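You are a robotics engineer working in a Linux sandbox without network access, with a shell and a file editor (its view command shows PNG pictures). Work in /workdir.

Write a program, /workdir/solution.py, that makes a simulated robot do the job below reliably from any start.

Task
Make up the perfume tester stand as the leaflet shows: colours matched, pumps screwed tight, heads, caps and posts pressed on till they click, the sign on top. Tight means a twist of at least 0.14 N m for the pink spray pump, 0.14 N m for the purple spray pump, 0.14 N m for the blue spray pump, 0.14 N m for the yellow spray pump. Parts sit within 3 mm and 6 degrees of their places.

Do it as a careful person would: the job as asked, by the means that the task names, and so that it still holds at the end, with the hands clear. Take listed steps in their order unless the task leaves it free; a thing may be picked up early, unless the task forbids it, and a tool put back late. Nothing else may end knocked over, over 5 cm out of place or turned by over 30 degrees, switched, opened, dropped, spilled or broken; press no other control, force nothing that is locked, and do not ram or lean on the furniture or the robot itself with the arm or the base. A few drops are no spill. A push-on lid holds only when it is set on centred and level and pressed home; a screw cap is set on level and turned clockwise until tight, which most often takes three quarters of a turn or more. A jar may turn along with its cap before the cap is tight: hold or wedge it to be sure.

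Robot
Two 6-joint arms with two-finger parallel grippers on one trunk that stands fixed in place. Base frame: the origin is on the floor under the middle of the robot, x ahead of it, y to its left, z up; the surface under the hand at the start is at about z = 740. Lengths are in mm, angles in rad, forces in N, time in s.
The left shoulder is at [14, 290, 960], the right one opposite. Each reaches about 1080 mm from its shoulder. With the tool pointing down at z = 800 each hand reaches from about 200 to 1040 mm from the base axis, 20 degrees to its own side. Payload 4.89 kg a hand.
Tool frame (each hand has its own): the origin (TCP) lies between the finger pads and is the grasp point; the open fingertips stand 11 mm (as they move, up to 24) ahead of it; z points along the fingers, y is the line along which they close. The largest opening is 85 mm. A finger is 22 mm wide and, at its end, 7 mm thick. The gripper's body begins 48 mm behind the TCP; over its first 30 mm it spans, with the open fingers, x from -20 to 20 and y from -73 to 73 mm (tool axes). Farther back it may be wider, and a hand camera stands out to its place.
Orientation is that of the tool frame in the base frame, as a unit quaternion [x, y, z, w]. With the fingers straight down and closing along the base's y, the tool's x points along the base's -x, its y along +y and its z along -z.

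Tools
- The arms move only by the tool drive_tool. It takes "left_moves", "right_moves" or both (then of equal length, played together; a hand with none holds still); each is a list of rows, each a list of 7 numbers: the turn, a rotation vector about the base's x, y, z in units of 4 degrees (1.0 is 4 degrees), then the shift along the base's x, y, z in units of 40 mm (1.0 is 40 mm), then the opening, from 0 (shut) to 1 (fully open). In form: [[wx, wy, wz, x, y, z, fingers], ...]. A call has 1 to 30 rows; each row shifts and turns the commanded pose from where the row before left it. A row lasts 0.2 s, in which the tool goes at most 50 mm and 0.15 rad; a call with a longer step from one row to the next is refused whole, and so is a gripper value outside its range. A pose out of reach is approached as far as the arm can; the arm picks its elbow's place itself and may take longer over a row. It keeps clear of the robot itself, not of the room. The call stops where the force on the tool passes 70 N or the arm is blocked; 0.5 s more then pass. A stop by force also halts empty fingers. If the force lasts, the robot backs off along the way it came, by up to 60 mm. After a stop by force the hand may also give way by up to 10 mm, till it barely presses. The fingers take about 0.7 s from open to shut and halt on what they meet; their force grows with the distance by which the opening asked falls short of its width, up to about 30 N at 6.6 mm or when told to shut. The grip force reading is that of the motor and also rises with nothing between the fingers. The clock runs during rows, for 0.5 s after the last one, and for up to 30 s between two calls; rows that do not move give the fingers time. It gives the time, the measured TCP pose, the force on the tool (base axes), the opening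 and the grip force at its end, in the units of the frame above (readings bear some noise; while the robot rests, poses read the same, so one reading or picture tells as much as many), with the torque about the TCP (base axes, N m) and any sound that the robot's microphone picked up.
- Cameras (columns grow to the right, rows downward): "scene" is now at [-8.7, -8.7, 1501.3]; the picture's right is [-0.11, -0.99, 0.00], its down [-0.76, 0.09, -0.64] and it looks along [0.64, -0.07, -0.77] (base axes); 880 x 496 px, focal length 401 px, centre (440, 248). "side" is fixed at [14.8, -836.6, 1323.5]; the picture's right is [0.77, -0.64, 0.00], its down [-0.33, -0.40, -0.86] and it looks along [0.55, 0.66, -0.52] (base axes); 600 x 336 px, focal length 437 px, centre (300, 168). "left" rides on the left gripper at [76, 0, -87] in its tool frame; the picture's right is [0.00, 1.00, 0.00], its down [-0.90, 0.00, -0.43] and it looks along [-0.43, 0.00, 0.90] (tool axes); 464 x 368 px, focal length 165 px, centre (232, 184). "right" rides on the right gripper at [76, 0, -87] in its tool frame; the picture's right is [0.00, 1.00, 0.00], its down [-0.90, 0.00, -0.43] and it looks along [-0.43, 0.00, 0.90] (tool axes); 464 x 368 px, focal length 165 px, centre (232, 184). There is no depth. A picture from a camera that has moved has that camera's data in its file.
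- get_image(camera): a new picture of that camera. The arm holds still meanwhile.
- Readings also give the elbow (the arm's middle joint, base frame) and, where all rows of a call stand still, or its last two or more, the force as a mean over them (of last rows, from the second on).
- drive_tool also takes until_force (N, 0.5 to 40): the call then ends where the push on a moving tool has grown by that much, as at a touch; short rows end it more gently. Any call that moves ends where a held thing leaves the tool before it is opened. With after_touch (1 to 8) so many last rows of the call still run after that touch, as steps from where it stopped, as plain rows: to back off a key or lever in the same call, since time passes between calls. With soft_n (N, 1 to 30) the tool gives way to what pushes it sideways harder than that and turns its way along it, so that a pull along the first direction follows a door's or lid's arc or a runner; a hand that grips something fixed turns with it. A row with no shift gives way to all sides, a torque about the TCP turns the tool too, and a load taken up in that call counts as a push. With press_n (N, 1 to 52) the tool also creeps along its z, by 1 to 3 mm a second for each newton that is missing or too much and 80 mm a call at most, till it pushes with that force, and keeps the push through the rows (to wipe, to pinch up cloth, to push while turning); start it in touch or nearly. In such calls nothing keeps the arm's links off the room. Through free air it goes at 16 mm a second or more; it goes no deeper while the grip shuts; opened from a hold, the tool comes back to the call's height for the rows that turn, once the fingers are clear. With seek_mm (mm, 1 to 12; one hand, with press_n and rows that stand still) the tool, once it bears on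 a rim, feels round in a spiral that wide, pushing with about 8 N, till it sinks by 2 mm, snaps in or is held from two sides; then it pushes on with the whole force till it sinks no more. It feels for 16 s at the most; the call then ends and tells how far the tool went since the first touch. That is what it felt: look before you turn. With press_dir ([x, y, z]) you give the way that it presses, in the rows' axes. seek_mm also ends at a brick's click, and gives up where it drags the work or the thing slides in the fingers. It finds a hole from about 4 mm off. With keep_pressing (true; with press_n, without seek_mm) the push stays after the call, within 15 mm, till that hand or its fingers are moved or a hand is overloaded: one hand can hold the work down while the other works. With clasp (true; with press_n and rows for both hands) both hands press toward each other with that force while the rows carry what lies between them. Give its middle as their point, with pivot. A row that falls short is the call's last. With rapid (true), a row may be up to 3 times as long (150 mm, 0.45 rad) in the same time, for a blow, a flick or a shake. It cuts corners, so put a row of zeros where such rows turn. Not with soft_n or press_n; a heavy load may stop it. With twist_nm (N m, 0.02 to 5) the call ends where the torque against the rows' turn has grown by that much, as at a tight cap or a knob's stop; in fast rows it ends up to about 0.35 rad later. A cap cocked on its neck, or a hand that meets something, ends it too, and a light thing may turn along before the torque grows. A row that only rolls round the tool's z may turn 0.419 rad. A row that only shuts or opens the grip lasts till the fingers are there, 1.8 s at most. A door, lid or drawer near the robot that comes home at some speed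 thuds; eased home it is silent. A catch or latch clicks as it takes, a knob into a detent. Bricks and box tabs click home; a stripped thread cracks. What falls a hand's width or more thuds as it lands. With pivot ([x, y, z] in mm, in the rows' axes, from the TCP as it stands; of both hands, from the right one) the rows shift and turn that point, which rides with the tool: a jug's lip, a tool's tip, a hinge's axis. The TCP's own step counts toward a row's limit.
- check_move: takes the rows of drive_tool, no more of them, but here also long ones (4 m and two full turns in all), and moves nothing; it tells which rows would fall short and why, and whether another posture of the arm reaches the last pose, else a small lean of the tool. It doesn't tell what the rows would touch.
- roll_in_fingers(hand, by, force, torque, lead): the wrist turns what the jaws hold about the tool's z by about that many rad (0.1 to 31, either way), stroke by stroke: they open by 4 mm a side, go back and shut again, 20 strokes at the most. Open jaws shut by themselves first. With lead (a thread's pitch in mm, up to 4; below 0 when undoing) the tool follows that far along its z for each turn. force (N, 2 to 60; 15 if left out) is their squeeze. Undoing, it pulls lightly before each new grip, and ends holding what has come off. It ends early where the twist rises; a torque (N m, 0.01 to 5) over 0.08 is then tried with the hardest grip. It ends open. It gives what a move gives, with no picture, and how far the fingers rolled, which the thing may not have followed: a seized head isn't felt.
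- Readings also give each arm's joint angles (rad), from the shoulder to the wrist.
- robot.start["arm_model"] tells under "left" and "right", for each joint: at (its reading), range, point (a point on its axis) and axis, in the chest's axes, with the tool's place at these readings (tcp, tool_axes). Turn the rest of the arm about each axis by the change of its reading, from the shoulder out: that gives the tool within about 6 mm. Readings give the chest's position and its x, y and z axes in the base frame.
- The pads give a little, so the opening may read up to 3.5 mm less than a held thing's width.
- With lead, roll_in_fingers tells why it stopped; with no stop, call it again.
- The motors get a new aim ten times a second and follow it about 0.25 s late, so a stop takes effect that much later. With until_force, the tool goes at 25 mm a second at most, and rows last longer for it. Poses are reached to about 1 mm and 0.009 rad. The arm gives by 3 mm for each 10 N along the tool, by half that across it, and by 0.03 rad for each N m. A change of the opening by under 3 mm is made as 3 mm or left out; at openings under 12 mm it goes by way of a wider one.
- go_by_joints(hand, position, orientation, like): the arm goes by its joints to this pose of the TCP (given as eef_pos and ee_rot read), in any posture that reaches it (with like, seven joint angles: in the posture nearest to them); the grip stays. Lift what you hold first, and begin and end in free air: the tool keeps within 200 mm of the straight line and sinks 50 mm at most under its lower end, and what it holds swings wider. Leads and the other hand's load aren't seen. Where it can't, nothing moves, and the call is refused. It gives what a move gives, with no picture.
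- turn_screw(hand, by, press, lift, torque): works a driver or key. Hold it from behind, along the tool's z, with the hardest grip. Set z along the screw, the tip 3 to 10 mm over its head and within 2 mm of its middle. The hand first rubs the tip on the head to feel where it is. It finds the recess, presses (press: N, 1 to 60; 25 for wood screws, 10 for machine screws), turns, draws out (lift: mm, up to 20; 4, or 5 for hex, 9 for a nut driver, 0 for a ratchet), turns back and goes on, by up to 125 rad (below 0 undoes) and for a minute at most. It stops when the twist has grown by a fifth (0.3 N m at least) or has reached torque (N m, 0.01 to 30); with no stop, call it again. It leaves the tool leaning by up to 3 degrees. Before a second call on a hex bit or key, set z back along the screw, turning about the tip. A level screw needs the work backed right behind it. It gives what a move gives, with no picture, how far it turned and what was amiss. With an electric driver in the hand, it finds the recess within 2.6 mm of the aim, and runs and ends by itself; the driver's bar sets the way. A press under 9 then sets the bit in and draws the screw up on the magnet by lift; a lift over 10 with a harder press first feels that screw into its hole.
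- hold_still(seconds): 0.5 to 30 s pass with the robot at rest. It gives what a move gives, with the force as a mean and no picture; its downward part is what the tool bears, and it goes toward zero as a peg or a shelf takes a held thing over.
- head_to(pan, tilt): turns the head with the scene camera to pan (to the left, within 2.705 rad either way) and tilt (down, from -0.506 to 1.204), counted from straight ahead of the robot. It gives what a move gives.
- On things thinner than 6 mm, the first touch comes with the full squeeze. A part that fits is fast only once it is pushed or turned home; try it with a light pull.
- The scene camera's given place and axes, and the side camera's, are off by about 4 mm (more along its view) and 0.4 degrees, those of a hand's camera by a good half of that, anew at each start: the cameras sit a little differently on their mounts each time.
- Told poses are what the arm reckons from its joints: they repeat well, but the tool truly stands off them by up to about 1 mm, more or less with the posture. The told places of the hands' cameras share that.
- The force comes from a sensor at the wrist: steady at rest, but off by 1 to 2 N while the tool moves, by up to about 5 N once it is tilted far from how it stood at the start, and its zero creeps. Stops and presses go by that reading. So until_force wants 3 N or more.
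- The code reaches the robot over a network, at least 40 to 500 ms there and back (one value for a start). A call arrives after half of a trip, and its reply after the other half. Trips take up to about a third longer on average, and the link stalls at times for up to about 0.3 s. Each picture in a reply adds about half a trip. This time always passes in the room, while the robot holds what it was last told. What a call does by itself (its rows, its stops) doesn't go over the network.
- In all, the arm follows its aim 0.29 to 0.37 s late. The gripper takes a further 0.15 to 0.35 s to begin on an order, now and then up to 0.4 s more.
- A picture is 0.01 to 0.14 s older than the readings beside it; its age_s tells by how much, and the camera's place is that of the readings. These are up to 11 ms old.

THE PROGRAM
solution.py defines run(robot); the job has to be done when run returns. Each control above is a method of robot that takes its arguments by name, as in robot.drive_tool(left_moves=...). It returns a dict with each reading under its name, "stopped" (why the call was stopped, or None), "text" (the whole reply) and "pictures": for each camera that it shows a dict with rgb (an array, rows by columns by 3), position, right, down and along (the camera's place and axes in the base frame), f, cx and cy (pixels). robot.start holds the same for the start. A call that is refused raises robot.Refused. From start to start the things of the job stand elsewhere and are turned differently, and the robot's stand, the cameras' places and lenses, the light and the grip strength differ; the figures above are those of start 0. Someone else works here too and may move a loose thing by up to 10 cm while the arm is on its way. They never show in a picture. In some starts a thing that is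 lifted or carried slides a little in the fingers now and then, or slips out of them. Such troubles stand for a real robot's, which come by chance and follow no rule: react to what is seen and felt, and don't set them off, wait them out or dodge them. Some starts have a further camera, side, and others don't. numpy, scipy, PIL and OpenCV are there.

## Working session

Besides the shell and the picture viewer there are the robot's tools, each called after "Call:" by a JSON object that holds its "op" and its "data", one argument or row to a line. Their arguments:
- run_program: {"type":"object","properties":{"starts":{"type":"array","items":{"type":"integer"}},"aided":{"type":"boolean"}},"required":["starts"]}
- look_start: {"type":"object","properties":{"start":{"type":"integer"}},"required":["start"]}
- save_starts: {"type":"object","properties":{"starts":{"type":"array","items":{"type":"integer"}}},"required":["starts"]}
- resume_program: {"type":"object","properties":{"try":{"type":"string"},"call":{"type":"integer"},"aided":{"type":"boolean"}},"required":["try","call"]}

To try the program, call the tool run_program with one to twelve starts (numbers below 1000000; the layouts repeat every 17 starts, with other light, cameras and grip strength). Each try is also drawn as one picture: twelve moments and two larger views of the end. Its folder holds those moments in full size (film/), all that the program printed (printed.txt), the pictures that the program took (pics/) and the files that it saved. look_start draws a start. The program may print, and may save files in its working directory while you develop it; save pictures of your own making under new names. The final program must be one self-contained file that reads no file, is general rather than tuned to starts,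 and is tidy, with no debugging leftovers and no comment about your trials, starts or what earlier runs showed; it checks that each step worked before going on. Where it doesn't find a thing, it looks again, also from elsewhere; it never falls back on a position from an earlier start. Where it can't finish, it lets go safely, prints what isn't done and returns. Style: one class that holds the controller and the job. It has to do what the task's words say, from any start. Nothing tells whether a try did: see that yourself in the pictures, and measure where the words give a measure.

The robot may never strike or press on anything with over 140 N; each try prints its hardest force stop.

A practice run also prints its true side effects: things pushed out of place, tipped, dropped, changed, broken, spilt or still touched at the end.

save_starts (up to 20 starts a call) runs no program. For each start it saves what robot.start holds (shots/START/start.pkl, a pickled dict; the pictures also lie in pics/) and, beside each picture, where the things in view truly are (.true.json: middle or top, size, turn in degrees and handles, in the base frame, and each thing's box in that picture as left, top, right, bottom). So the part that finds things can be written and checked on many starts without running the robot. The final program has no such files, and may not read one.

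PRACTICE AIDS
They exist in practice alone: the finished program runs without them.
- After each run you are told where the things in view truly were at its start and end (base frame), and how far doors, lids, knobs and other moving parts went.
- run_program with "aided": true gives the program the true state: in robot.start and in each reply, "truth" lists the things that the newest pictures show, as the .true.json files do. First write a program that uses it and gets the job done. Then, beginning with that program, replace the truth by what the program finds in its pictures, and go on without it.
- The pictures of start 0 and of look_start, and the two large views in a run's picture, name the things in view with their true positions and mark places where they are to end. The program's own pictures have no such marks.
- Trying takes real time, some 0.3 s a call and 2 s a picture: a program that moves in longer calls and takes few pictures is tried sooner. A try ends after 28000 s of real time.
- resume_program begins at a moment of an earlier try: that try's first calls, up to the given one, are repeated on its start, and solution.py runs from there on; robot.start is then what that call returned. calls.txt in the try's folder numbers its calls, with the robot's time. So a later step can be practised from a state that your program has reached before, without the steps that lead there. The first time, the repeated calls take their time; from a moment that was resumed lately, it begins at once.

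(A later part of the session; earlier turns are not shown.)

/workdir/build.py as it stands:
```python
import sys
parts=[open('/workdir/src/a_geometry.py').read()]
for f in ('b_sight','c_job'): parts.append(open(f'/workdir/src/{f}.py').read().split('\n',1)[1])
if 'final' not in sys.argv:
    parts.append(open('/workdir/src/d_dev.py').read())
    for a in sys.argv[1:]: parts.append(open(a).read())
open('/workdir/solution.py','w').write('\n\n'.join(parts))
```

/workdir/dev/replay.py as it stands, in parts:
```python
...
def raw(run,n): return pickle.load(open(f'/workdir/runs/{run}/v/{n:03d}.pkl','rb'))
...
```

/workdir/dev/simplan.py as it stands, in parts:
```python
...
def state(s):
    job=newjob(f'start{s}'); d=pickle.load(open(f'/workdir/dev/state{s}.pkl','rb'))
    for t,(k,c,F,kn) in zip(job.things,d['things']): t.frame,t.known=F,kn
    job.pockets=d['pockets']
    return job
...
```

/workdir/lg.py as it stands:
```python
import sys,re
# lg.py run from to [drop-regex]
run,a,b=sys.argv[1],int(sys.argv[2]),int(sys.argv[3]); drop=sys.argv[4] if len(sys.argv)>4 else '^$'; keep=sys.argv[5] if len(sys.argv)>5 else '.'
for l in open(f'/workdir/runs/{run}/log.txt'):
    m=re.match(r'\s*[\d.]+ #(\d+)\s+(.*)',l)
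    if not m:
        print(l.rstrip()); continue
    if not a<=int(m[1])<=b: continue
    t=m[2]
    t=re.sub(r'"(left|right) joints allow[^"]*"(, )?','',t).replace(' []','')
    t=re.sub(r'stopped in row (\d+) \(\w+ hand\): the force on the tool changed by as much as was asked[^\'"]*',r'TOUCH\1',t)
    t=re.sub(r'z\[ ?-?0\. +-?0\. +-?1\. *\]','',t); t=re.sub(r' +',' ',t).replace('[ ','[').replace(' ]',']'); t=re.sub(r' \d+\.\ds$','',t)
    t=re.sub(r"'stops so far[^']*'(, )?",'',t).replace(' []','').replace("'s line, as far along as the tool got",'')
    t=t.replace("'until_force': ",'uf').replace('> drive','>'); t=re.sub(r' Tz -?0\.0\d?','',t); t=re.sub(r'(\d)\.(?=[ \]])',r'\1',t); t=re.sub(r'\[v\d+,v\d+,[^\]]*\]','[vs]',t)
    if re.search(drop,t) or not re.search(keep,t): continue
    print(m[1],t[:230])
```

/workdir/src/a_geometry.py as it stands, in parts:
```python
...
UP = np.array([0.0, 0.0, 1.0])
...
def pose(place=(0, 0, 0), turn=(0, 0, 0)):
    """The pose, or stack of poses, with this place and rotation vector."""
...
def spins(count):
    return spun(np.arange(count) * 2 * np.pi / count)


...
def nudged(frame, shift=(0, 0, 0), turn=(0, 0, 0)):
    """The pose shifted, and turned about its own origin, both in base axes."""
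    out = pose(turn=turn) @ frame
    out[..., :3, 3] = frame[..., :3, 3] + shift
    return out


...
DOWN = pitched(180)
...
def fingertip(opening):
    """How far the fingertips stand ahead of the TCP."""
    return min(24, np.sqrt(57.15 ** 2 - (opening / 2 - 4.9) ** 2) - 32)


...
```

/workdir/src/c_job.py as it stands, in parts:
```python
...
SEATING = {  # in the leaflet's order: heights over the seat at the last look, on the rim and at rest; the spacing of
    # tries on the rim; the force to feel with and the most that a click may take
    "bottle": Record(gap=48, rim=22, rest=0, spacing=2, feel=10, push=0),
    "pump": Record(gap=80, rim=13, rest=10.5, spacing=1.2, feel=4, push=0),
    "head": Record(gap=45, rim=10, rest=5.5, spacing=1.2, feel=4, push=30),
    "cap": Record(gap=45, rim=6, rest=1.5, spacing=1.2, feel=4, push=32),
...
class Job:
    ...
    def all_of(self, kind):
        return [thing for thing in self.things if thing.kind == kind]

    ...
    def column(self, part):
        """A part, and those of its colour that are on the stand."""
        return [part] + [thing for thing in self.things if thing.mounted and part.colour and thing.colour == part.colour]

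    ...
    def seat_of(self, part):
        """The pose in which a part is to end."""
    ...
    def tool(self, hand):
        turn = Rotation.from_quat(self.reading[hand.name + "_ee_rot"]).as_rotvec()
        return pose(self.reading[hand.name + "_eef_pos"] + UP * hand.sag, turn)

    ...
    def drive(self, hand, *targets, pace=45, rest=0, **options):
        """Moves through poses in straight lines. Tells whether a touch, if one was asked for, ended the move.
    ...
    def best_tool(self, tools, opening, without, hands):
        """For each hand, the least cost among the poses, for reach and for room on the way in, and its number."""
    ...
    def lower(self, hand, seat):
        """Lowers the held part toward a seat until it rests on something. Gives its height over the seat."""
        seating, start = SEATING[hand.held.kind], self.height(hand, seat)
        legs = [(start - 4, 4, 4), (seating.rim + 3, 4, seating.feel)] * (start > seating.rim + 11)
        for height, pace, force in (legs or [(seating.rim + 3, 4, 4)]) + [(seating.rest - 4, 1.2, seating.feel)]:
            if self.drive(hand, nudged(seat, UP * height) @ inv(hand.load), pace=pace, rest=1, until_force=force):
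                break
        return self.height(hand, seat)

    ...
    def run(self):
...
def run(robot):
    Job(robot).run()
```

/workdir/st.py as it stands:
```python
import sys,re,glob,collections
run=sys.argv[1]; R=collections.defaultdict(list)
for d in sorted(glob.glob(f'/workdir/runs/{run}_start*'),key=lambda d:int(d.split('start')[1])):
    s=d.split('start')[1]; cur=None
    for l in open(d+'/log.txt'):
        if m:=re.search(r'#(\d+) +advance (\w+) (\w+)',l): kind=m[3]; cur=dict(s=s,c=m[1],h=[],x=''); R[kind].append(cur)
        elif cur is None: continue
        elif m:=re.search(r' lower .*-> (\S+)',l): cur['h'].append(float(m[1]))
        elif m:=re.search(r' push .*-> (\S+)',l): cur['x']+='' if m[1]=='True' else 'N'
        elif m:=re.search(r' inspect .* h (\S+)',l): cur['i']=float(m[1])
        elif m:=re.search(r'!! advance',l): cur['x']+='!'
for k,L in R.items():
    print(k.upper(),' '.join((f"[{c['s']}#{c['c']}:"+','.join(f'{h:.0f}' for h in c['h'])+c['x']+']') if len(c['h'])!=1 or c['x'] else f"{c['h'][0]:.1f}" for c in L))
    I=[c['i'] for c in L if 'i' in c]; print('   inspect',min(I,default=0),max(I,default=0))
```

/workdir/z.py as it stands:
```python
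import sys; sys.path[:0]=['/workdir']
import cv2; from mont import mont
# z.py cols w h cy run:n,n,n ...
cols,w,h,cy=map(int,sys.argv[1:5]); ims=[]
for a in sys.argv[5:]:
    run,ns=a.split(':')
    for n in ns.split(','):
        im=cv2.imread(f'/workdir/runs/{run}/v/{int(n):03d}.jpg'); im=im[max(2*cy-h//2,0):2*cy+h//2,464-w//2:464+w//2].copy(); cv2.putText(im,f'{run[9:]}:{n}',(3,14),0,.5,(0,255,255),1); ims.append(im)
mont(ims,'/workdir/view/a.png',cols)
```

Call:
{"op": "run_program", "data": {
  "starts": [2,8,9,15],
  "aided": true
}}

```text
start 2: the program ran to its end; ended at 139 s after 61 calls; force stops 0; side effects: scent bottle pink is still touched; picture: runs/013_start2/film.png
truly, at the start (base frame, mm): tester stand middle [662.0, -50.0, 755.0], turned -90.0 degrees; pink perfume bottle middle [830.0, 130.0, 782.0], turned 81.0 degrees; purple perfume bottle middle [541.0, 197.0, 782.0], turned 79.0 degrees; blue perfume bottle middle [554.0, 118.0, 782.0], turned 37.0 degrees; yellow perfume bottle middle [651.0, 182.0, 782.0], turned 45.0 degrees; scent sign middle [836.0, -51.0, 765.0], turned 127.0 degrees; pink spray pump middle [555.0, -52.0, 754.0], turned -10.0 degrees; pink spray head middle [574.0, -398.0, 748.0], turned -43.0 degrees; pink dust cap middle [542.0, -261.0, 756.0], turned 40.0 degrees; purple spray pump middle [783.0, -225.0, 755.0], turned -45.0 degrees; purple spray head middle [913.0, -276.0, 748.0], turned -179.0 degrees; purple dust cap middle [675.0, -367.0, 756.0], turned -83.0 degrees; blue spray pump middle [539.0, 18.0, 754.0], turned 160.0 degrees; blue spray head middle [608.0, -328.0, 748.0], turned -95.0 degrees; blue dust cap middle [564.0, -489.0, 756.0], turned -98.0 degrees; yellow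 spray pump middle [676.0, -271.0, 755.0], turned -62.0 degrees
truly, at the end (base frame, mm): tester stand middle [662.0, -50.0, 755.0], turned -90.0 degrees; pink perfume bottle middle [637.0, 55.0, 838.0], turned 90.0 degrees; purple perfume bottle middle [541.0, 197.0, 782.0], turned 79.0 degrees; blue perfume bottle middle [554.0, 118.0, 782.0], turned 37.0 degrees; yellow perfume bottle middle [651.0, 182.0, 782.0], turned 45.0 degrees; scent sign middle [836.0, -51.0, 765.0], turned 127.0 degrees; pink spray pump middle [555.0, -52.0, 754.0], turned -10.0 degrees; pink spray head middle [574.0, -398.0, 748.0], turned -43.0 degrees; pink dust cap middle [542.0, -261.0, 756.0], turned 40.0 degrees; purple spray pump middle [783.0, -225.0, 755.0], turned -45.0 degrees; purple spray head middle [913.0, -276.0, 748.0], turned -179.0 degrees; purple dust cap middle [675.0, -367.0, 756.0], turned -83.0 degrees; blue spray pump middle [539.0, 18.0, 754.0], turned 160.0 degrees; blue spray head middle [608.0, -328.0, 748.0], turned -95.0 degrees; blue dust cap middle [564.0, -489.0, 756.0], turned -98.0 degrees; yellow spray pump middle [676.0, -271.0, 755.0], turned -62.0 degrees
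nsert
    height = self.feel_in(hand, seat)
  File "solution.py", line 1158, in feel_in
    heights.append(self.lower(hand, seat @ pose(shift)))
                   ~~~~~~~~~~^^^^^^^^^^^^^^^^^^^^^^^^^^
  File "solution.py", line 1405, in g
    try: r = f(self, *a, **k)
             ~^^^^^^^^^^^^^^^
  File "solution.py", line 1146, in lower
    legs = [(start - 4, 4, 4), (seating.rim + 3, 4, seating.feel)] * (start > seating.rim + 11)
           ~~~~~~~~~~~~~~~~~~~~~~~~~~~~~~~~~~~~~~~~~~~~~~~~~~~~~~~~^~~~~~~~~~~~~~~~~~~~~~~~~~~~
TypeError: can't multiply sequence by non-int of type 'numpy.bool'

start 8: the program ran to its end; ended at 146 s after 60 calls; force stops 0; side effects: scent bottle pink is still touched; picture: runs/013_start8/film.png
truly, at the start (base frame, mm): tester stand middle [644.0, 31.0, 755.0], turned -100.0 degrees; pink perfume bottle middle [663.0, 306.0, 782.0], turned 148.0 degrees; purple perfume bottle middle [592.0, 288.0, 782.0], turned 65.0 degrees; blue perfume bottle middle [506.0, 30.0, 782.0], turned -22.0 degrees; yellow perfume bottle middle [737.0, 240.0, 782.0], turned -108.0 degrees; scent sign middle [852.0, 176.0, 765.0], turned -97.0 degrees; pink spray pump middle [598.0, -218.0, 755.0], turned 135.0 degrees; pink spray head middle [519.0, -191.0, 748.0], turned -141.0 degrees; pink dust cap middle [668.0, -308.0, 756.0], turned 37.0 degrees; purple spray pump middle [863.0, -153.0, 755.0], turned 171.0 degrees; purple spray head middle [501.0, -101.0, 748.0], turned 51.0 degrees; purple dust cap middle [943.0, -366.0, 756.0], turned -178.0 degrees; blue spray pump middle [581.0, -404.0, 755.0], turned -15.0 degrees; blue spray head middle [856.0, -256.0, 748.0], turned -40.0 degrees; blue dust cap middle [780.0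, 71.0, 756.0], turned -6.0 degrees; yellow spray pump middle [509.0, -280.0, 755.0], turned -38.0 degrees
truly, at the end (base frame, mm): tester stand middle [644.0, 31.0, 755.0], turned -100.0 degrees; pink perfume bottle middle [639.0, 139.0, 839.0], turned -100.0 degrees; purple perfume bottle middle [592.0, 288.0, 782.0], turned 65.0 degrees; blue perfume bottle middle [506.0, 30.0, 782.0], turned -22.0 degrees; yellow perfume bottle middle [737.0, 240.0, 782.0], turned -108.0 degrees; scent sign middle [852.0, 176.0, 765.0], turned -97.0 degrees; pink spray pump middle [598.0, -218.0, 755.0], turned 135.0 degrees; pink spray head middle [519.0, -191.0, 748.0], turned -141.0 degrees; pink dust cap middle [668.0, -308.0, 756.0], turned 37.0 degrees; purple spray pump middle [863.0, -153.0, 755.0], turned 171.0 degrees; purple spray head middle [501.0, -101.0, 748.0], turned 51.0 degrees; purple dust cap middle [943.0, -366.0, 756.0], turned -178.0 degrees; blue spray pump middle [581.0, -404.0, 755.0], turned -15.0 degrees; blue dust cap middle [780.0, 71.0, 756.0], turned -6.0 degrees; yellow spray pump middle [509.0, -280.0, 755.0], turned -38.0 degrees; yellow spray head middle [698.0, -189.0, 748.0], turned -50.0 degrees
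nsert
    height = self.feel_in(hand, seat)
  File "solution.py", line 1158, in feel_in
    heights.append(self.lower(hand, seat @ pose(shift)))
                   ~~~~~~~~~~^^^^^^^^^^^^^^^^^^^^^^^^^^
  File "solution.py", line 1405, in g
    try: r = f(self, *a, **k)
             ~^^^^^^^^^^^^^^^
  File "solution.py", line 1146, in lower
    legs = [(start - 4, 4, 4), (seating.rim + 3, 4, seating.feel)] * (start > seating.rim + 11)
           ~~~~~~~~~~~~~~~~~~~~~~~~~~~~~~~~~~~~~~~~~~~~~~~~~~~~~~~~^~~~~~~~~~~~~~~~~~~~~~~~~~~~
TypeError: can't multiply sequence by non-int of type 'numpy.bool'

start 9: the program ran to its end; ended at 139 s after 64 calls; force stops 0; side effects: scent bottle pink is still touched; picture: runs/013_start9/film.png
truly, at the start (base frame, mm): tester stand middle [473.0, -118.0, 755.0], turned -101.0 degrees; pink perfume bottle middle [430.0, 174.0, 782.0], turned -84.0 degrees; purple perfume bottle middle [460.0, 239.0, 782.0], turned -146.0 degrees; blue perfume bottle middle [552.0, 180.0, 782.0], turned 16.0 degrees; yellow perfume bottle middle [685.0, 82.0, 782.0], turned 6.0 degrees; scent sign middle [653.0, -84.0, 765.0], turned -72.0 degrees; pink spray pump middle [500.0, -479.0, 755.0], turned 118.0 degrees; pink spray head middle [413.0, -427.0, 748.0], turned -130.0 degrees; pink dust cap middle [478.0, -375.0, 756.0], turned -115.0 degrees; purple spray pump middle [703.0, -433.0, 755.0], turned 88.0 degrees; purple spray head middle [437.0, -481.0, 748.0], turned 0.0 degrees; purple dust cap middle [535.0, -315.0, 756.0], turned -161.0 degrees; blue spray pump middle [712.0, -294.0, 755.0], turned -37.0 degrees; blue spray head middle [439.0, -591.0, 748.0], turned 104.0 degrees; blue dust cap middle [347.0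, -438.0, 756.0], turned -62.0 degrees; yellow spray pump middle [689.0, -562.0, 755.0], turned 57.0 degrees
truly, at the end (base frame, mm): tester stand middle [473.0, -118.0, 755.0], turned -101.0 degrees; pink perfume bottle middle [469.0, -10.0, 839.0], turned -10.0 degrees; purple perfume bottle middle [460.0, 239.0, 782.0], turned -146.0 degrees; blue perfume bottle middle [552.0, 180.0, 782.0], turned 16.0 degrees; yellow perfume bottle middle [685.0, 82.0, 782.0], turned 6.0 degrees; scent sign middle [653.0, -84.0, 765.0], turned -72.0 degrees; pink spray pump middle [500.0, -479.0, 755.0], turned 118.0 degrees; pink spray head middle [413.0, -427.0, 748.0], turned -130.0 degrees; pink dust cap middle [478.0, -375.0, 756.0], turned -115.0 degrees; purple spray pump middle [703.0, -433.0, 755.0], turned 88.0 degrees; purple spray head middle [437.0, -481.0, 748.0], turned 0.0 degrees; purple dust cap middle [535.0, -315.0, 756.0], turned -161.0 degrees; blue spray pump middle [712.0, -294.0, 755.0], turned -37.0 degrees; blue spray head middle [439.0, -591.0, 748.0], turned 104.0 degrees; blue dust cap middle [347.0, -438.0, 756.0], turned -62.0 degrees; yellow spray pump middle [689.0, -562.0, 755.0], turned 57.0 degrees
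nsert
    height = self.feel_in(hand, seat)
  File "solution.py", line 1158, in feel_in
    heights.append(self.lower(hand, seat @ pose(shift)))
                   ~~~~~~~~~~^^^^^^^^^^^^^^^^^^^^^^^^^^
  File "solution.py", line 1405, in g
    try: r = f(self, *a, **k)
             ~^^^^^^^^^^^^^^^
  File "solution.py", line 1146, in lower
    legs = [(start - 4, 4, 4), (seating.rim + 3, 4, seating.feel)] * (start > seating.rim + 11)
           ~~~~~~~~~~~~~~~~~~~~~~~~~~~~~~~~~~~~~~~~~~~~~~~~~~~~~~~~^~~~~~~~~~~~~~~~~~~~~~~~~~~~
TypeError: can't multiply sequence by non-int of type 'numpy.bool'

start 15: the program ran to its end; ended at 137 s after 67 calls; force stops 0; side effects: scent bottle pink is still touched; picture: runs/013_start15/film.png
truly, at the start (base frame, mm): tester stand middle [537.0, -47.0, 755.0], turned -138.0 degrees; pink perfume bottle middle [496.0, 140.0, 782.0], turned 122.0 degrees; purple perfume bottle middle [569.0, 207.0, 782.0], turned -15.0 degrees; blue perfume bottle middle [405.0, 232.0, 782.0], turned 93.0 degrees; yellow perfume bottle middle [646.0, 404.0, 782.0], turned 141.0 degrees; scent sign middle [751.0, 38.0, 765.0], turned 103.0 degrees; pink spray pump middle [618.0, -313.0, 755.0], turned 115.0 degrees; pink spray head middle [422.0, -284.0, 748.0], turned 137.0 degrees; pink dust cap middle [594.0, -402.0, 756.0], turned -81.0 degrees; purple spray pump middle [498.0, -360.0, 755.0], turned 136.0 degrees; purple spray head middle [411.0, -491.0, 748.0], turned -42.0 degrees; purple dust cap middle [550.0, -474.0, 756.0], turned -2.0 degrees; blue spray pump middle [827.0, -444.0, 755.0], turned -146.0 degrees; blue spray head middle [401.0, -325.0, 748.0], turned -66.0 degrees; blue dust cap middle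 [517.0, -252.0, 756.0], turned -63.0 degrees; yellow spray pump middle [744.0, -328.0, 755.0], turned 175.0 degrees
truly, at the end (base frame, mm): tester stand middle [537.0, -47.0, 755.0], turned -138.0 degrees; pink perfume bottle middle [600.0, 41.0, 839.0], turned 132.0 degrees; purple perfume bottle middle [569.0, 207.0, 782.0], turned -15.0 degrees; blue perfume bottle middle [405.0, 232.0, 782.0], turned 93.0 degrees; yellow perfume bottle middle [646.0, 404.0, 782.0], turned 141.0 degrees; scent sign middle [751.0, 38.0, 765.0], turned 103.0 degrees; pink spray pump middle [618.0, -313.0, 755.0], turned 115.0 degrees; pink spray head middle [422.0, -284.0, 748.0], turned 137.0 degrees; pink dust cap middle [594.0, -402.0, 756.0], turned -81.0 degrees; purple spray pump middle [498.0, -360.0, 755.0], turned 136.0 degrees; purple spray head middle [411.0, -491.0, 748.0], turned -42.0 degrees; purple dust cap middle [550.0, -474.0, 756.0], turned -2.0 degrees; blue spray pump middle [827.0, -444.0, 755.0], turned -146.0 degrees; blue spray head middle [401.0, -325.0, 748.0], turned -66.0 degrees; blue dust cap middle [517.0, -252.0, 756.0], turned -63.0 degrees; yellow spray pump middle [744.0, -328.0, 755.0], turned 175.0 degrees
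nsert
    height = self.feel_in(hand, seat)
  File "solution.py", line 1158, in feel_in
    heights.append(self.lower(hand, seat @ pose(shift)))
                   ~~~~~~~~~~^^^^^^^^^^^^^^^^^^^^^^^^^^
  File "solution.py", line 1405, in g
    try: r = f(self, *a, **k)
             ~^^^^^^^^^^^^^^^
  File "solution.py", line 1146, in lower
    legs = [(start - 4, 4, 4), (seating.rim + 3, 4, seating.feel)] * (start > seating.rim + 11)
           ~~~~~~~~~~~~~~~~~~~~~~~~~~~~~~~~~~~~~~~~~~~~~~~~~~~~~~~~^~~~~~~~~~~~~~~~~~~~~~~~~~~~
TypeError: can't multiply sequence by non-int of type 'numpy.bool'
```

```bash
cd /workdir; python - <<'EOF'
p='/workdir/src/c_job.py'; s=open(p).read()
old=s[s.index("        legs = [(start - 4, 4, 4)"):s.index("            if self.drive(hand, nudged(seat, UP * height) @ inv(hand.load), pace=pace, rest=1, until_force=force):")]
new='''        near = seating.rim + 3
        legs = [(start - 4, 4, 4), (near, 4, seating.feel)] if start > near + 8 else [(near, 4, 4)]
        for height, pace, force in legs + [(seating.rest - 4, 1.2, seating.feel)]:
'''
s=s.replace(old,new); open(p,'w').write(s)
EOF
cat > dev/mock.py <<'EOF'
import sys; sys.path[:0]=['/workdir/dev']
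from simplan import *
import traceback, io, contextlib
def test(seed):
    rng=np.random.default_rng(seed); s=seed%13; job=state(s); job.get_bearings=lambda shift:None
    d=raw('010_start1',30); rgb=cv2.imdecode(d['png'],1); R=dict(job.reading); R.update(text='',stopped=None)
    P={h.name:job.tool(h) for h in job.hands}; bad=[.03,.15,.3][seed%3]
    def reading(h,**k):
        R[h+'_eef_pos']=P[h][:3,3].copy(); R[h+'_ee_rot']=Rotation.from_matrix(P[h][:3,:3]).as_quat(); return {**R,**k}
    def drive_tool(until_force=None,**k):
        (key,rows),=k.items(); h=key[:-6]; assert 0<len(rows)<=30; hand=job.hands[h=='right']; stop=None
        for r in rows:
            assert norm(r[3:6])*40<=50 and np.radians(norm(r[:3])*4)<=.15 and 0<=r[6]<=1,r
            P[h]=nudged(P[h],np.array(r[3:6])*40,np.radians(np.array(r[:3])*4))
            if until_force and rng.random()<bad/12: stop='as was asked'; break
        w=R[h+'_gripper_width']
        R[h+'_gripper_width']=r[6]*85 if r[6] else (0 if rng.random()<bad/10 else w if hand.held else 28.5 if w==42 else max(w-9,0))
        return reading(h,stopped=stop,text='snap'*(rng.random()<.3))
    def get_image(camera):
        F=P[camera]@job.hands[camera=='right'].camera
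        return dict(pictures={camera:dict(rgb=rgb,position=F[:3,3],right=F[:3,0],down=F[:3,1],along=F[:3,2],f=165,cx=232,cy=184)})
    job.robot=Record(drive_tool=drive_tool,get_image=get_image,Refused=KeyError,roll_in_fingers=lambda hand,**k:reading(hand,stopped='torque asked' if rng.random()<.5 else None))
    fb=c_job.__dict__.setdefault('_fb',c_job.fit_body); mt=c_job.__dict__.setdefault('_mt',c_job.matcher); st=Record(ok=True)
    lk=job.look
    def look(h=None): st.ok=rng.random()>bad/2; return lk(h)
    job.look=look
    def fit(v,t,sp,p):
        if rng.random()<.02: fb(v,t,sp,p)
        return np.eye(4),(.8 if st.ok else rng.uniform(0,.5))*bool(t)
    def match(v,shape,drawn=False):
        def f(F):
            return rng.uniform(.4,.8,len(F)) if st.ok else rng.uniform(-.7,.2,len(F)),np.ones(len(F))*.5
        if rng.random()<.02: mt(v,shape,drawn)(np.eye(4)[None])
        return f
    c_job.fit_body,c_job.matcher=fit,match; c_job.climb=lambda m,sh,F,c,st_:(F[0],m(F)[0][0])
    out=io.StringIO()
    try:
        with contextlib.redirect_stdout(out): job.run()
    except Exception: return seed,traceback.format_exc()[-900:]
    L=out.getvalue().strip().split('\n'); return seed,len(L),sorted({l.split(': ')[-1] for l in L[:-1]}),L[-1][:60]
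if __name__=='__main__':
    import multiprocessing as mp
    with mp.Pool(2) as p:
        for r in p.imap_unordered(test,range(int(sys.argv[1]),int(sys.argv[2]))): print(*r,flush=True)
EOF
export OMP_NUM_THREADS=1 OPENBLAS_NUM_THREADS=1; timeout 570 python dev/mock.py 0 6
```

```text
0 8 ["it doesn't go in", 'it sits askew in the fingers', 'it sits too high', "the stand isn't where it was"] The stand is made up.
2 39 ["it doesn't get fast", "it doesn't go in", 'it has moved', 'it has slipped out', 'it sits askew in the fingers', 'it sits too high', 'the fingers met something', "the stand isn't where it was", 'there is no room over it'] Not done: pink pump, blue pump, yellow pump, pink head, purp
3 9 ["it doesn't go in", 'it has moved', 'it has slipped out', 'it sits too high'] The stand is made up.
1 31 ["it doesn't go in", 'it has moved', 'it has slipped out', 'it sits too high', 'the fingers met something', "the stand isn't where it was", 'there is no room over it'] Not done: pink pump, purple pump, pink head, purple head, bl
5 28 ["it doesn't go in", 'it sits too high', 'the fingers met something', 'the fingers missed it', "the stand isn't where it was", 'there is no room over it'] Not done: yellow pump, pink head, purple head, blue head, ye
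4 14 ['it has moved', 'it sits askew in the fingers', 'it sits too high', 'the fingers met something', "the stand isn't where it was"] The stand is made up.
```

```bash
cd /workdir; export OMP_NUM_THREADS=1 OPENBLAS_NUM_THREADS=1; python - <<'EOF'
import sys; sys.path[:0]=['/workdir/dev']
from simplan import *
for s in range(13):
    job=state(s); o=[]
    for k in SEATING:
        for p in job.all_of(k): p.frame,p.mounted=nudged(job.seat_of(p),UP*SEATING[k].rest),True
        c=[]
        for p in job.all_of(k):
            tips,op=(4,42) if k=='pump' else (p.shape.corners[:,2].max(),0)
            holds = spins(24) @ pose(UP * (tips + fingertip(op))) @ DOWN
            c.append(job.best_tool(p.frame@holds,op,job.column(p),job.hands)[0].min())
        o.append(f'{k} {max(c):.1f}')
        for p in job.all_of(k): p.frame=job.seat_of(p)
    print(s,*o)
EOF
python build.py
```

```text
0 bottle 0.0 pump 0.0 head 0.0 cap 0.0 post 0.0 sign 0.0
1 bottle 0.0 pump 0.0 head 0.0 cap 0.0 post 0.0 sign 0.0
2 bottle 0.0 pump 0.0 head 0.0 cap 0.0 post 0.0 sign 0.0
3 bottle 0.0 pump 0.0 head 0.0 cap 0.0 post 0.0 sign 0.0
4 bottle 0.0 pump 0.0 head 0.0 cap 0.0 post 0.0 sign 0.0
5 bottle 0.0 pump 0.0 head 0.0 cap 0.0 post 0.0 sign 0.0
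6 bottle 0.0 pump 0.0 head 0.0 cap 0.0 post 0.0 sign 0.0
7 bottle 0.0 pump 0.0 head 0.0 cap 0.0 post 0.0 sign 0.0
8 bottle 0.0 pump 0.0 head 0.0 cap 0.0 post 0.0 sign 0.0
9 bottle 0.0 pump 0.0 head 0.0 cap 0.0 post 0.0 sign 0.0
10 bottle 0.0 pump 0.0 head 0.0 cap 0.0 post 0.0 sign 0.0
11 bottle 0.0 pump 0.0 head 0.0 cap 0.0 post 0.0 sign 0.0
12 bottle 0.0 pump 0.0 head 0.0 cap 0.0 post 0.0 sign 0.0
```

Call:
{"op": "run_program", "data": {
  "starts": [2,8,9,15],
  "aided": true
}}

```text
start 2: the program ran to its end; ended at 1511 s after 622 calls; force stops 0; side effects: none; picture: runs/014_start2/film.png
truly, at the start (base frame, mm): tester stand middle [662.0, -50.0, 755.0], turned -90.0 degrees; pink perfume bottle middle [830.0, 130.0, 782.0], turned 81.0 degrees; purple perfume bottle middle [541.0, 197.0, 782.0], turned 79.0 degrees; blue perfume bottle middle [554.0, 118.0, 782.0], turned 37.0 degrees; yellow perfume bottle middle [651.0, 182.0, 782.0], turned 45.0 degrees; scent sign middle [836.0, -51.0, 765.0], turned 127.0 degrees; pink spray pump middle [555.0, -52.0, 754.0], turned -10.0 degrees; pink spray head middle [574.0, -398.0, 748.0], turned -43.0 degrees; pink dust cap middle [542.0, -261.0, 756.0], turned 40.0 degrees; purple spray pump middle [783.0, -225.0, 755.0], turned -45.0 degrees; purple spray head middle [913.0, -276.0, 748.0], turned -179.0 degrees; purple dust cap middle [675.0, -367.0, 756.0], turned -83.0 degrees; blue spray pump middle [539.0, 18.0, 754.0], turned 160.0 degrees; blue spray head middle [608.0, -328.0, 748.0], turned -95.0 degrees; blue dust cap middle [564.0, -489.0, 756.0], turned -98.0 degrees; yellow spray pump middle [676.0, -271.0, 755.0], turned -62.0 degrees
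truly, at the end (base frame, mm): tester stand middle [662.0, -50.0, 755.0], turned -90.0 degrees; pink perfume bottle middle [638.0, 55.0, 790.0], turned 1.0 degrees; purple perfume bottle middle [639.0, -15.0, 790.0], turned -90.0 degrees; blue perfume bottle middle [638.0, -85.0, 790.0], turned 0.0 degrees; yellow perfume bottle middle [638.0, -155.0, 790.0], turned 0.0 degrees; scent sign middle [836.0, -51.0, 765.0], turned 127.0 degrees; pink spray pump middle [638.0, 55.0, 809.0], turned 135.0 degrees; pink spray head middle [574.0, -398.0, 748.0], turned -43.0 degrees; pink dust cap middle [542.0, -261.0, 756.0], turned 40.0 degrees; purple spray pump middle [570.0, 213.0, 752.0], turned 89.0 degrees; purple spray head middle [913.0, -276.0, 748.0], turned -179.0 degrees; purple dust cap middle [675.0, -367.0, 756.0], turned -83.0 degrees; blue spray pump middle [672.0, 316.0, 752.0], turned 163.0 degrees; blue spray head middle [608.0, -328.0, 748.0], turned -95.0 degrees; blue dust cap middle [564.0, -489.0, 756.0], turned -98.0 degrees; yellow spray pump middle [560.0, 366.0, 752.0], turned 176.0 degrees
yellow pump: it doesn't go in
yellow pump: it doesn't go in
yellow pump: stopped in row 7 (right hand): the held thing left the tool; the commanded pose is now the measured one
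yellow pump: it doesn't go in
yellow pump: it doesn't go in
yellow pump: it doesn't go in
yellow pump: it doesn't go in
blue pump: stopped in row 10 (left hand): the held thing left the tool; the commanded pose is now the measured one
purple pump: it doesn't go in
purple pump: it doesn't go in
purple pump: it doesn't go in
purple pump: it doesn't go in
purple pump: it doesn't go in
purple pump: it doesn't go in
purple pump: it doesn't go in
purple pump: it doesn't go in
blue pump: the fingers missed it
blue pump: it doesn't go in
blue pump: it doesn't go in
blue pump: it doesn't go in
blue pump: it doesn't go in
Not done: purple pump, blue pump, yellow pump, pink head, purple head, blue head, yellow head, pink cap, purple cap, blue cap, yellow cap, the post, the post, the sign

start 8: the program ran to its end; ended at 1778 s after 699 calls; force stops 0; side effects: none; picture: runs/014_start8/film.png
truly, at the start (base frame, mm): tester stand middle [644.0, 31.0, 755.0], turned -100.0 degrees; pink perfume bottle middle [663.0, 306.0, 782.0], turned 148.0 degrees; purple perfume bottle middle [592.0, 288.0, 782.0], turned 65.0 degrees; blue perfume bottle middle [506.0, 30.0, 782.0], turned -22.0 degrees; yellow perfume bottle middle [737.0, 240.0, 782.0], turned -108.0 degrees; scent sign middle [852.0, 176.0, 765.0], turned -97.0 degrees; pink spray pump middle [598.0, -218.0, 755.0], turned 135.0 degrees; pink spray head middle [519.0, -191.0, 748.0], turned -141.0 degrees; pink dust cap middle [668.0, -308.0, 756.0], turned 37.0 degrees; purple spray pump middle [863.0, -153.0, 755.0], turned 171.0 degrees; purple spray head middle [501.0, -101.0, 748.0], turned 51.0 degrees; purple dust cap middle [943.0, -366.0, 756.0], turned -178.0 degrees;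 blue spray pump middle [581.0, -404.0, 755.0], turned -15.0 degrees; blue spray head middle [856.0, -256.0, 748.0], turned -40.0 degrees; blue dust cap middle [780.0, 71.0, 756.0], turned -6.0 degrees; yellow spray pump middle [509.0, -280.0, 755.0], turned -38.0 degrees
truly, at the end (base frame, mm): tester stand middle [645.0, 31.0, 755.0], turned -100.0 degrees; pink perfume bottle middle [640.0, 138.0, 790.0], turned 170.0 degrees; purple perfume bottle middle [627.0, 71.0, 790.0], turned 81.0 degrees; blue perfume bottle middle [615.0, 1.0, 790.0], turned -8.0 degrees; yellow perfume bottle middle [604.0, -67.0, 790.0], turned 171.0 degrees; scent sign middle [692.0, 22.0, 910.0], turned -100.0 degrees; pink spray pump middle [640.0, 138.0, 809.0], turned -175.0 degrees; pink dust cap middle [640.0, 138.0, 855.0], turned -165.0 degrees; purple spray pump middle [627.0, 71.0, 809.0], turned -165.0 degrees; purple dust cap middle [627.0, 71.0, 855.0], turned -140.0 degrees; blue spray pump middle [615.0, 1.0, 809.0], turned 165.0 degrees; blue dust cap middle [615.0, 1.0, 855.0], turned 65.0 degrees; yellow spray pump middle [604.0, -67.0, 809.0], turned -170.0 degrees; yellow dust cap middle [604.0, -67.0, 855.0], turned 6.0 degrees; brass post middle [713.0, 141.0, 830.0], turned 110.0 degrees; brass post middle [671.0, -95.0, 830.0], turned 13.0 degrees
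purple pump: it doesn't go in
purple pump: it doesn't go in
the post: stopped in row 3 (left hand): the held thing left the tool; the commanded pose is now the measured one
The stand is made up.

start 9: the program ran to its end; ended at 1065 s after 378 calls; force stops 0; side effects: none; picture: runs/014_start9/film.png
truly, at the start (base frame, mm): tester stand middle [473.0, -118.0, 755.0], turned -101.0 degrees; pink perfume bottle middle [430.0, 174.0, 782.0], turned -84.0 degrees; purple perfume bottle middle [460.0, 239.0, 782.0], turned -146.0 degrees; blue perfume bottle middle [552.0, 180.0, 782.0], turned 16.0 degrees; yellow perfume bottle middle [685.0, 82.0, 782.0], turned 6.0 degrees; scent sign middle [653.0, -84.0, 765.0], turned -72.0 degrees; pink spray pump middle [500.0, -479.0, 755.0], turned 118.0 degrees; pink spray head middle [413.0, -427.0, 748.0], turned -130.0 degrees; pink dust cap middle [478.0, -375.0, 756.0], turned -115.0 degrees; purple spray pump middle [703.0, -433.0, 755.0], turned 88.0 degrees; purple spray head middle [437.0, -481.0, 748.0], turned 0.0 degrees; purple dust cap middle [535.0, -315.0, 756.0], turned -161.0 degrees; blue spray pump middle [712.0, -294.0, 755.0], turned -37.0 degrees; blue spray head middle [439.0, -591.0, 748.0], turned 104.0 degrees; blue dust cap middle [347.0, -438.0, 756.0], turned -62.0 degrees; yellow spray pump middle [689.0, -562.0, 755.0], turned 57.0 degrees
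truly, at the end (base frame, mm): tester stand middle [473.0, -118.0, 755.0], turned -101.0 degrees; pink perfume bottle middle [469.0, -10.0, 790.0], turned -8.0 degrees; purple perfume bottle middle [457.0, -80.0, 790.0], turned 79.0 degrees; blue perfume bottle middle [443.0, -148.0, 790.0], turned -99.0 degrees; yellow perfume bottle middle [431.0, -217.0, 790.0], turned -10.0 degrees; scent sign middle [653.0, -84.0, 765.0], turned -72.0 degrees; pink spray pump middle [469.0, -10.0, 809.0], turned -172.0 degrees; pink spray head middle [413.0, -427.0, 748.0], turned -130.0 degrees; pink dust cap middle [478.0, -375.0, 756.0], turned -115.0 degrees; purple spray pump middle [510.0, 373.0, 752.0], turned 118.0 degrees; purple spray head middle [437.0, -481.0, 748.0], turned 0.0 degrees; purple dust cap middle [535.0, -315.0, 756.0], turned -161.0 degrees; blue spray pump middle [443.0, -148.0, 809.0], turned 171.0 degrees; blue spray head middle [439.0, -591.0, 748.0], turned 104.0 degrees; blue dust cap middle [347.0, -438.0, 756.0], turned -62.0 degrees; yellow spray pump middle [431.0, -217.0, 809.0], turned 154.0 degrees
purple pump: it doesn't go in
purple pump: it doesn't go in
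purple pump: it doesn't go in
purple pump: it doesn't go in
purple pump: it doesn't go in
purple pump: it doesn't go in
purple pump: it doesn't go in
purple pump: it doesn't go in
Not done: purple pump, pink head, purple head, blue head, yellow head, pink cap, purple cap, blue cap, yellow cap, the post, the post, the sign

start 15: the program ran to its end; ended at 1011 s after 379 calls; force stops 0; side effects: none; picture: runs/014_start15/film.png
truly, at the start (base frame, mm): tester stand middle [537.0, -47.0, 755.0], turned -138.0 degrees; pink perfume bottle middle [496.0, 140.0, 782.0], turned 122.0 degrees; purple perfume bottle middle [569.0, 207.0, 782.0], turned -15.0 degrees; blue perfume bottle middle [405.0, 232.0, 782.0], turned 93.0 degrees; yellow perfume bottle middle [646.0, 404.0, 782.0], turned 141.0 degrees; scent sign middle [751.0, 38.0, 765.0], turned 103.0 degrees; pink spray pump middle [618.0, -313.0, 755.0], turned 115.0 degrees; pink spray head middle [422.0, -284.0, 748.0], turned 137.0 degrees; pink dust cap middle [594.0, -402.0, 756.0], turned -81.0 degrees; purple spray pump middle [498.0, -360.0, 755.0], turned 136.0 degrees; purple spray head middle [411.0, -491.0, 748.0], turned -42.0 degrees; purple dust cap middle [550.0, -474.0, 756.0], turned -2.0 degrees; blue spray pump middle [827.0, -444.0, 755.0], turned -146.0 degrees; blue spray head middle [401.0, -325.0, 748.0], turned -66.0 degrees; blue dust cap middle [517.0, -252.0, 756.0], turned -63.0 degrees; yellow spray pump middle [744.0, -328.0, 755.0], turned 175.0 degrees
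truly, at the end (base frame, mm): tester stand middle [537.0, -48.0, 755.0], turned -139.0 degrees; pink perfume bottle middle [600.0, 40.0, 790.0], turned 42.0 degrees; purple perfume bottle middle [548.0, -7.0, 790.0], turned 43.0 degrees; blue perfume bottle middle [495.0, -53.0, 790.0], turned 132.0 degrees; yellow perfume bottle middle [443.0, -99.0, 790.0], turned -139.0 degrees; scent sign middle [751.0, 38.0, 765.0], turned 103.0 degrees; pink spray pump middle [600.0, 40.0, 810.0], turned 98.0 degrees; pink spray head middle [422.0, -284.0, 748.0], turned 137.0 degrees; pink dust cap middle [594.0, -402.0, 756.0], turned -81.0 degrees; purple spray pump middle [548.0, -7.0, 809.0], turned -47.0 degrees; purple spray head middle [411.0, -491.0, 748.0], turned -42.0 degrees; purple dust cap middle [550.0, -474.0, 756.0], turned -2.0 degrees; blue spray pump middle [495.0, -53.0, 809.0], turned 150.0 degrees; blue spray head middle [401.0, -325.0, 748.0], turned -66.0 degrees; blue dust cap middle [517.0, -252.0, 756.0], turned -63.0 degrees; yellow spray pump middle [777.0, -368.0, 752.0], turned -167.0 degrees
yellow pump: it doesn't go in
yellow pump: it doesn't go in
yellow pump: it doesn't go in
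yellow pump: it doesn't go in
yellow pump: it doesn't go in
yellow pump: it doesn't go in
yellow pump: it doesn't go in
yellow pump: it doesn't go in
Not done: yellow pump, pink head, purple head, blue head, yellow head, pink cap, purple cap, blue cap, yellow cap, the post, the post, the sign
```

```bash
cd /workdir; python st.py 014; grep -n "advance yellow pump" runs/014_start15/log.txt | cut -c1-200 | head -8
```

```text
BOTTLE 0.5 0.1 -0.9 0.1 0.3 0.3 -0.0 0.1 -0.0 0.1 0.0 0.0 -0.0 -0.1 -0.2 -0.0
   inspect -0.06 1.59
PUMP [2#129:] [2#148:56!] [2#166:55!] [2#173:] [2#180:!] [2#195:] [2#214:68!] [2#232:68!] [2#239:] [2#246:58!] [2#265:58!] [2#272:] [2#279:] [2#297:!] [2#312:] 8.5 [2#360:] [2#379:57!] [2#398:57!] [2#405:] [2#412:57!] [2#430:57!] [2#437:] [2#444:54!] [2#462:54!] [2#469:] [2#476:58!] [2#494:58!] [2#501:] [2#508:!] [2#519:] [2#537:] [2#555:69!] [2#573:57!] [2#580:] [2#587:67!] [2#606:66!] 10.8 9.9 11.2 [8#223:] [8#242:72!] [8#260:71!] [8#267:] [8#274:15,13,13,13,13,13,13,13,13,13,13,13,13,13,13,13,13,13,13,13,12,12] 9.4 9.2 9.4 [9#228:] [9#247:70!] [9#266:58!] [9#273:] [9#280:69!] [9#298:56!] [9#305:] [9#312:71!] [9#330:70!] [9#337:] [9#344:68!] [9#362:68!] 10.7 10.1 [15#199:] [15#217:64!] [15#235:65!] [15#242:] [15#249:71!] [15#267:71!] [15#274:] [15#281:71!] [15#299:59!] [15#306:] [15#313:71!] [15#331:71!] [15#338:] 10.0
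   inspect -0.62 0.51
HEAD 5.8 6.0 5.6 4.6
   inspect -0.43 0.87
CAP 1.4 1.7 2.0 1.1
   inspect -0.19 2.11
POST [8#584:!] [8#599:] [8#618:19,1] 0.6
   inspect -1.64 -0.49
SIGN [8#673:22,-1]
   inspect -0.59 -0.59
385: 568.8 #199 advance yellow pump plan(yellow pump right RELAY cost=12.4 w=29.4 lean=90 at=[ 718.76 -326.16  766.59]z[ 0.  0. -1.]y-4.7)
413: 615.2 #217 advance yellow pump plan(yellow pump right cost=4.5 w=29.4 lean=-45 at=[ 823.62 -391.7   770.92]z[ 0.1   0.53 -0.84]y-100.4)
451: 647.5 #235 advance yellow pump None
472: 660.2 #242 advance yellow pump None
483: 677.2 #249 advance yellow pump plan(yellow pump right cost=7.9 w=29.4 lean=-45 at=[ 847.55 -322.22  770.92]z[-0.06 -0.53 -0.84]y84.0)
521: 705.9 #267 advance yellow pump None
542: 718.1 #274 advance yellow pump None
553: 737.6 #281 advance yellow pump plan(yellow pump right cost=10.5 w=29.4 lean=-45 at=[ 778.66 -293.25  770.92]z[-0.22  0.49 -0.84]y-65.9)
```

```bash
cd /workdir; python lg.py 014_start15 199 250 'search|measure the' | cut -c1-175
```

```text
199 look 61
199 below purple bottle sup 0.98
199 sight_seat purple pump [0.76 0.23 0]
199 best_fit purple pump [v61] sup 0.70 col 0.08 d[-0.16 0.09 -0.62] r[0 -0 -0]
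199 inspect purple pump h -0.62
199 advance yellow pump plan(yellow pump right RELAY cost=12.4 w=29.4 lean=90 at=[718.76 -326.16 766.59]y-4.7)
199 fetch plan(yellow pump right RELAY cost=12.4 w=29.4 lean=90 at=[718.76 -326.16 766.59]y-4.7)
200 > r 12 [718.6, -326.2, 866.9] F [0.6, 0.1, 0.2] w 37.5 0.0
201 look 62
201 best_fit yellow pump [v62] sup 0.84 col 0.78 d[0.05 0.37 -0] r[-0 -0 -0.59]
201 sight yellow pump right -> True
202 > r 3 {uf5} [718.3, -325.0, 856.4] F [0.5, -0.1, 1.1] w 37.5 0.0
203 > r 14 {uf5} [719.0, -325.0, 796.8] F [0.6, 0.0, 0.6] w 37.5 0.1
204 look 63
204 best_fit yellow pump [v63] sup 0.78 col 0.73 d[-0.08 -0.09 -0] r[-0 -0 -0.1]
204 sight yellow pump right -> True
205 > r 3 {uf5} [718.2, -326.0, 791.3] F [0.8, -0.2, 0.7] w 37.5 0.1
206 > r 5 {uf5} [718.3, -325.8, 770.9] F [0.3, -0.1, 0.6] w 37.5 0.0
207 > r 4 {uf5} [718.8, -325.7, 766.1] F [1.0, -0.2, 0.9] w 37.5 0.1
208 > r 2 [718.8, -325.8, 766.1] F [0.8, 0.1, 1.0] w 28.8 41.8
209 look 64
209 best_fit yellow pump [v64] sup 0.80 col 0.71 d[-0.31 -0.45 0.02] r[0.01 -0.02 -0.14]
210 > r 3 [718.7, -325.9, 796.3] F [0.7, -0.2, -0.1] w 28.8 41.5
210 set_down right
211 > r 17 [827.0, -377.1, 829.1] F [0.1, 0.1, 0.3] w 28.8 41.6
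212 look 65
212 best_fit yellow pump [v65] sup 0.81 col 0.50 d[0.06 0.32 0.2] r[-0 -0 -0]
213 > r 2 {uf4} [826.7, -377.9, 818.4] F [-0.1, -0.2, 0.5] w 28.8 41.9
214 > r 8 {uf4} [827.0, -378.0, 778.7] F [0.4, 0.3, 0.5] w 28.8 41.7
215 > r 10 {uf4} [827.0, -378.0, 768.7] F [0.3, 0.0, 1.7] w 28.8 42.1 ["TOUCH10"]
215 release right
216 > r 2 [827.0, -378.0, 768.7] F [-0.1, 0.1, 0.8] w 38.4 0.0
217 > r 5 [828.2, -368.4, 812.9] F [0.1, 0.0, -0.3] w 38.4 0.0
217 advance yellow pump plan(yellow pump right cost=4.5 w=29.4 lean=-45 at=[823.62 -391.7 770.92]z[0.1 0.53 -0.84]y-100.4)
217 fetch plan(yellow pump right cost=4.5 w=29.4 lean=-45 at=[823.62 -391.7 770.92]z[0.1 0.53 -0.84]y-100.4)
218 > r 28 [813.6, -445.5, 854.9] F [1.6, 0.3, 1.0] Tz 0.13 w 38.4 0.1
219 look 66
219 best_fit yellow pump [v66] sup 0.51 col 0.75 d[-4.57 2.88 -0] r[0 -0 -0.95]
219 sight yellow pump right -> True
220 > r 3 {uf5} [809.1, -436.3, 846.7] F [0.9, -0.4, 0.8] w 38.4 0.2
221 > r 14 {uf5} [815.6, -405.0, 795.6] F [1.1, 0.0, 0.7] Tz 0.1 w 38.4 0.0
222 look 67
222 best_fit yellow pump [v67] sup 0.52 col 0.80 d[0.58 1.46 -0] r[0 0 -0.04]
222 sight yellow pump right -> True
223 > r 3 {uf5} [817.1, -400.8, 791.9] F [0.8, 0.1, 1.3] w 38.4 0.0
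224 > r 6 {uf5} [818.8, -389.9, 775.0] F [1.0, -0.2, 0.6] w 38.4 0.0
225 > r 4 {uf5} [819.2, -387.3, 770.5] F [1.0, 0.0, 0.9] w 38.4 0.1
226 > r 2 [819.2, -387.3, 770.5] F [1.2, 0.1, 0.8] w 28.3 41.7
227 look 68
227 best_fit yellow pump [v68] sup 0.52 col 0.45 d[-0.25 0.45 -0.01] r[0.01 -0 0.01]
228 > r 3 [819.1, -387.4, 800.7] F [0.6, 0.1, 0.7] w 28.3 41.8
228 insert right [442.88 -99.08 820]y-33.7
229 > r 20 [434.2, -93.5, 939.0] F [-1.0, 1.4, -1.2] w 28.3 42.0
230 look 69
230 best_fit yellow pump [v69] sup 0.48 col 0.40 d[0.03 0.06 0.03] r[0.05 -0.05 0]
230 below yellow bottle sup 0.82
230 sight_seat yellow pump [0.75 -0.32 0]
231 > r 2 [435.3, -94.6, 929.9] F [-1.1, 1.6, -1.7] w 28.3 41.9
232 look 70
232 best_fit yellow pump [v70] sup 0.51 col 0.31 d[-0.01 -0.03 0.3] r[0.03 -0.02 0]
232 below yellow bottle sup 0.84
232 sight_seat yellow pump [0.69 -0.45 0]
233 > r 2 {uf4} [435.2, -93.7, 925.8] F [-1.3, 1.0, -1.7] w 28.3 41.7
234 > r 17 {uf4} [435.6, -93.5, 913.2] F [-1.0, 1.1, -0.3] w 28.3 41.6 ["TOUCH6"]
234 lower right [443.93 -99.59 820]y-33.7 -> 64.21
234 !! insert RuntimeError("it doesn't go in")
234 !! advance RuntimeError("it doesn't go in")
234 recover 
235 > r 3 [435.6, -93.5, 913.2] F [-1.2, 0.9, -1.0] w 28.3 41.5
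235 advance yellow pump None
235 insert right [443.23 -99.14 820]y86.3
236 > r 25 [441.3, -110.6, 939.2] F [0.7, -0.3, 1.1] w 28.3 41.9
237 look 71
237 best_fit yellow pump [v71] sup 0.48 col 0.17 d[0.02 -0.02 0.19] r[-0.01 -0.01 0]
237 below yellow bottle sup 0.86
237 sight_seat yellow pump [0.4 -0.26 -0]
238 > r 2 [441.9, -110.0, 928.6] F [1.1, -0.4, 1.5] Tz 0.12 w 28.3 42.0
239 look 72
239 best_fit yellow pump [v72] sup 0.47 col 0.35 d[-0.02 -0.03 0.08] r[-0.01 -0.02 0]
239 below yellow bottle sup 0.88
239 sight_seat yellow pump [0.36 -0.29 -0]
240 > r 3 {uf4} [442.9, -110.4, 924.7] F [0.8, -0.5, 1.6] Tz 0.1 w 28.3 41.9
241 > r 16 {uf4} [442.8, -110.0, 913.4] F [0.7, 0.3, 2.7] w 28.3 42.0 ["TOUCH5"]
241 lower right [443.24 -99.44 820]y86.3 -> 64.67
241 !! insert RuntimeError("it doesn't go in")
241 !! advance RuntimeError("it doesn't go in")
241 recover 
242 > r 3 [442.8, -110.0, 913.3] F [1.0, 0.0, 1.1] Tz 0.12 w 28.3 41.6
242 advance yellow pump None
242 set_down right
243 > r 17 [846.7, -322.8, 831.1] F [-0.7, 0.5, 0.1] w 28.3 41.7
244 look 73
244 best_fit yellow pump [v73] sup 0.41 col 0.45 d[0.07 -0.07 0.03] r[-0.02 -0 0.02]
245 > r 2 {uf4} [848.0, -322.0, 819.7] F [-0.1, 0.6, 0.2] w 28.3 41.6
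246 > r 8 {uf4} [848.0, -322.4, 780.1] F [-0.6, 0.0, -0.1] w 28.3 41.9
247 > r 10 {uf4} [848.3, -322.4, 770.3] F [-0.7, 0.3, 1.0] w 28.3 41.3 ["TOUCH10"]
247 release right
248 > r 2 [848.2, -322.5, 770.3] F [-1.1, 0.7, 0.3] w 36.8 0.1
249 > r 5 [850.4, -298.2, 807.8] F [-0.5, -0.1, 0.1] w 36.8 0.1
249 advance yellow pump plan(yellow pump right cost=7.9 w=29.4 lean=-45 at=[847.55 -322.22 770.92]z[-0.06 -0.53 -0.84]y84.0)
249 fetch plan(yellow pump right cost=7.9 w=29.4 lean=-45 at=[847.55 -322.22 770.92]z[-0.06 -0.53 -0.84]y84.0)
250 > r 6 [853.1, -268.3, 855.7] F [-0.2, 0.0, 0.4] w 36.8 0.0
```

```bash
cd /workdir; python z.py 3 460 520 190 014_start15:65,66,67,68,69,70; python - <<'EOF'
import sys; sys.path[:0]=['/workdir/dev']
from replay import *
for run,ns,c in (('014_start15',(62,65,66,67,68,69,74,75),'yellow'),):
    for n in ns:
        d=raw(run,n); print(n,[{k:t[k] for k in ('centre','yaw','tilt','foot_top_z')} for t in d['truth'] if t['name']==c+' spray pump'])
EOF
```

```text
62 [{'centre': [744.0, -328.0, 755.0], 'yaw': 175.0, 'tilt': 90, 'foot_top_z': [740.0, 769.0]}]
65 [{'centre': [831.0, -356.0, 812.0], 'yaw': 79.0, 'tilt': 77, 'foot_top_z': [788.0, 836.0]}]
66 [{'centre': [825.0, -355.0, 752.0], 'yaw': 157.0, 'tilt': 85, 'foot_top_z': [730.0, 775.0]}]
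67 [{'centre': [825.0, -355.0, 752.0], 'yaw': 157.0, 'tilt': 85, 'foot_top_z': [730.0, 775.0]}]
68 [{'centre': [826.0, -355.0, 753.0], 'yaw': 160.0, 'tilt': 87, 'foot_top_z': [732.0, 774.0]}]
69 [{'centre': [443.0, -99.0, 903.0], 'yaw': 166.0, 'tilt': 9, 'foot_top_z': [856.0, 951.0]}]
74 [{'centre': [846.0, -356.0, 752.0], 'yaw': -18.0, 'tilt': 85, 'foot_top_z': [730.0, 775.0]}]
75 [{'centre': [846.0, -356.0, 752.0], 'yaw': -18.0, 'tilt': 85, 'foot_top_z': [730.0, 775.0]}]
```

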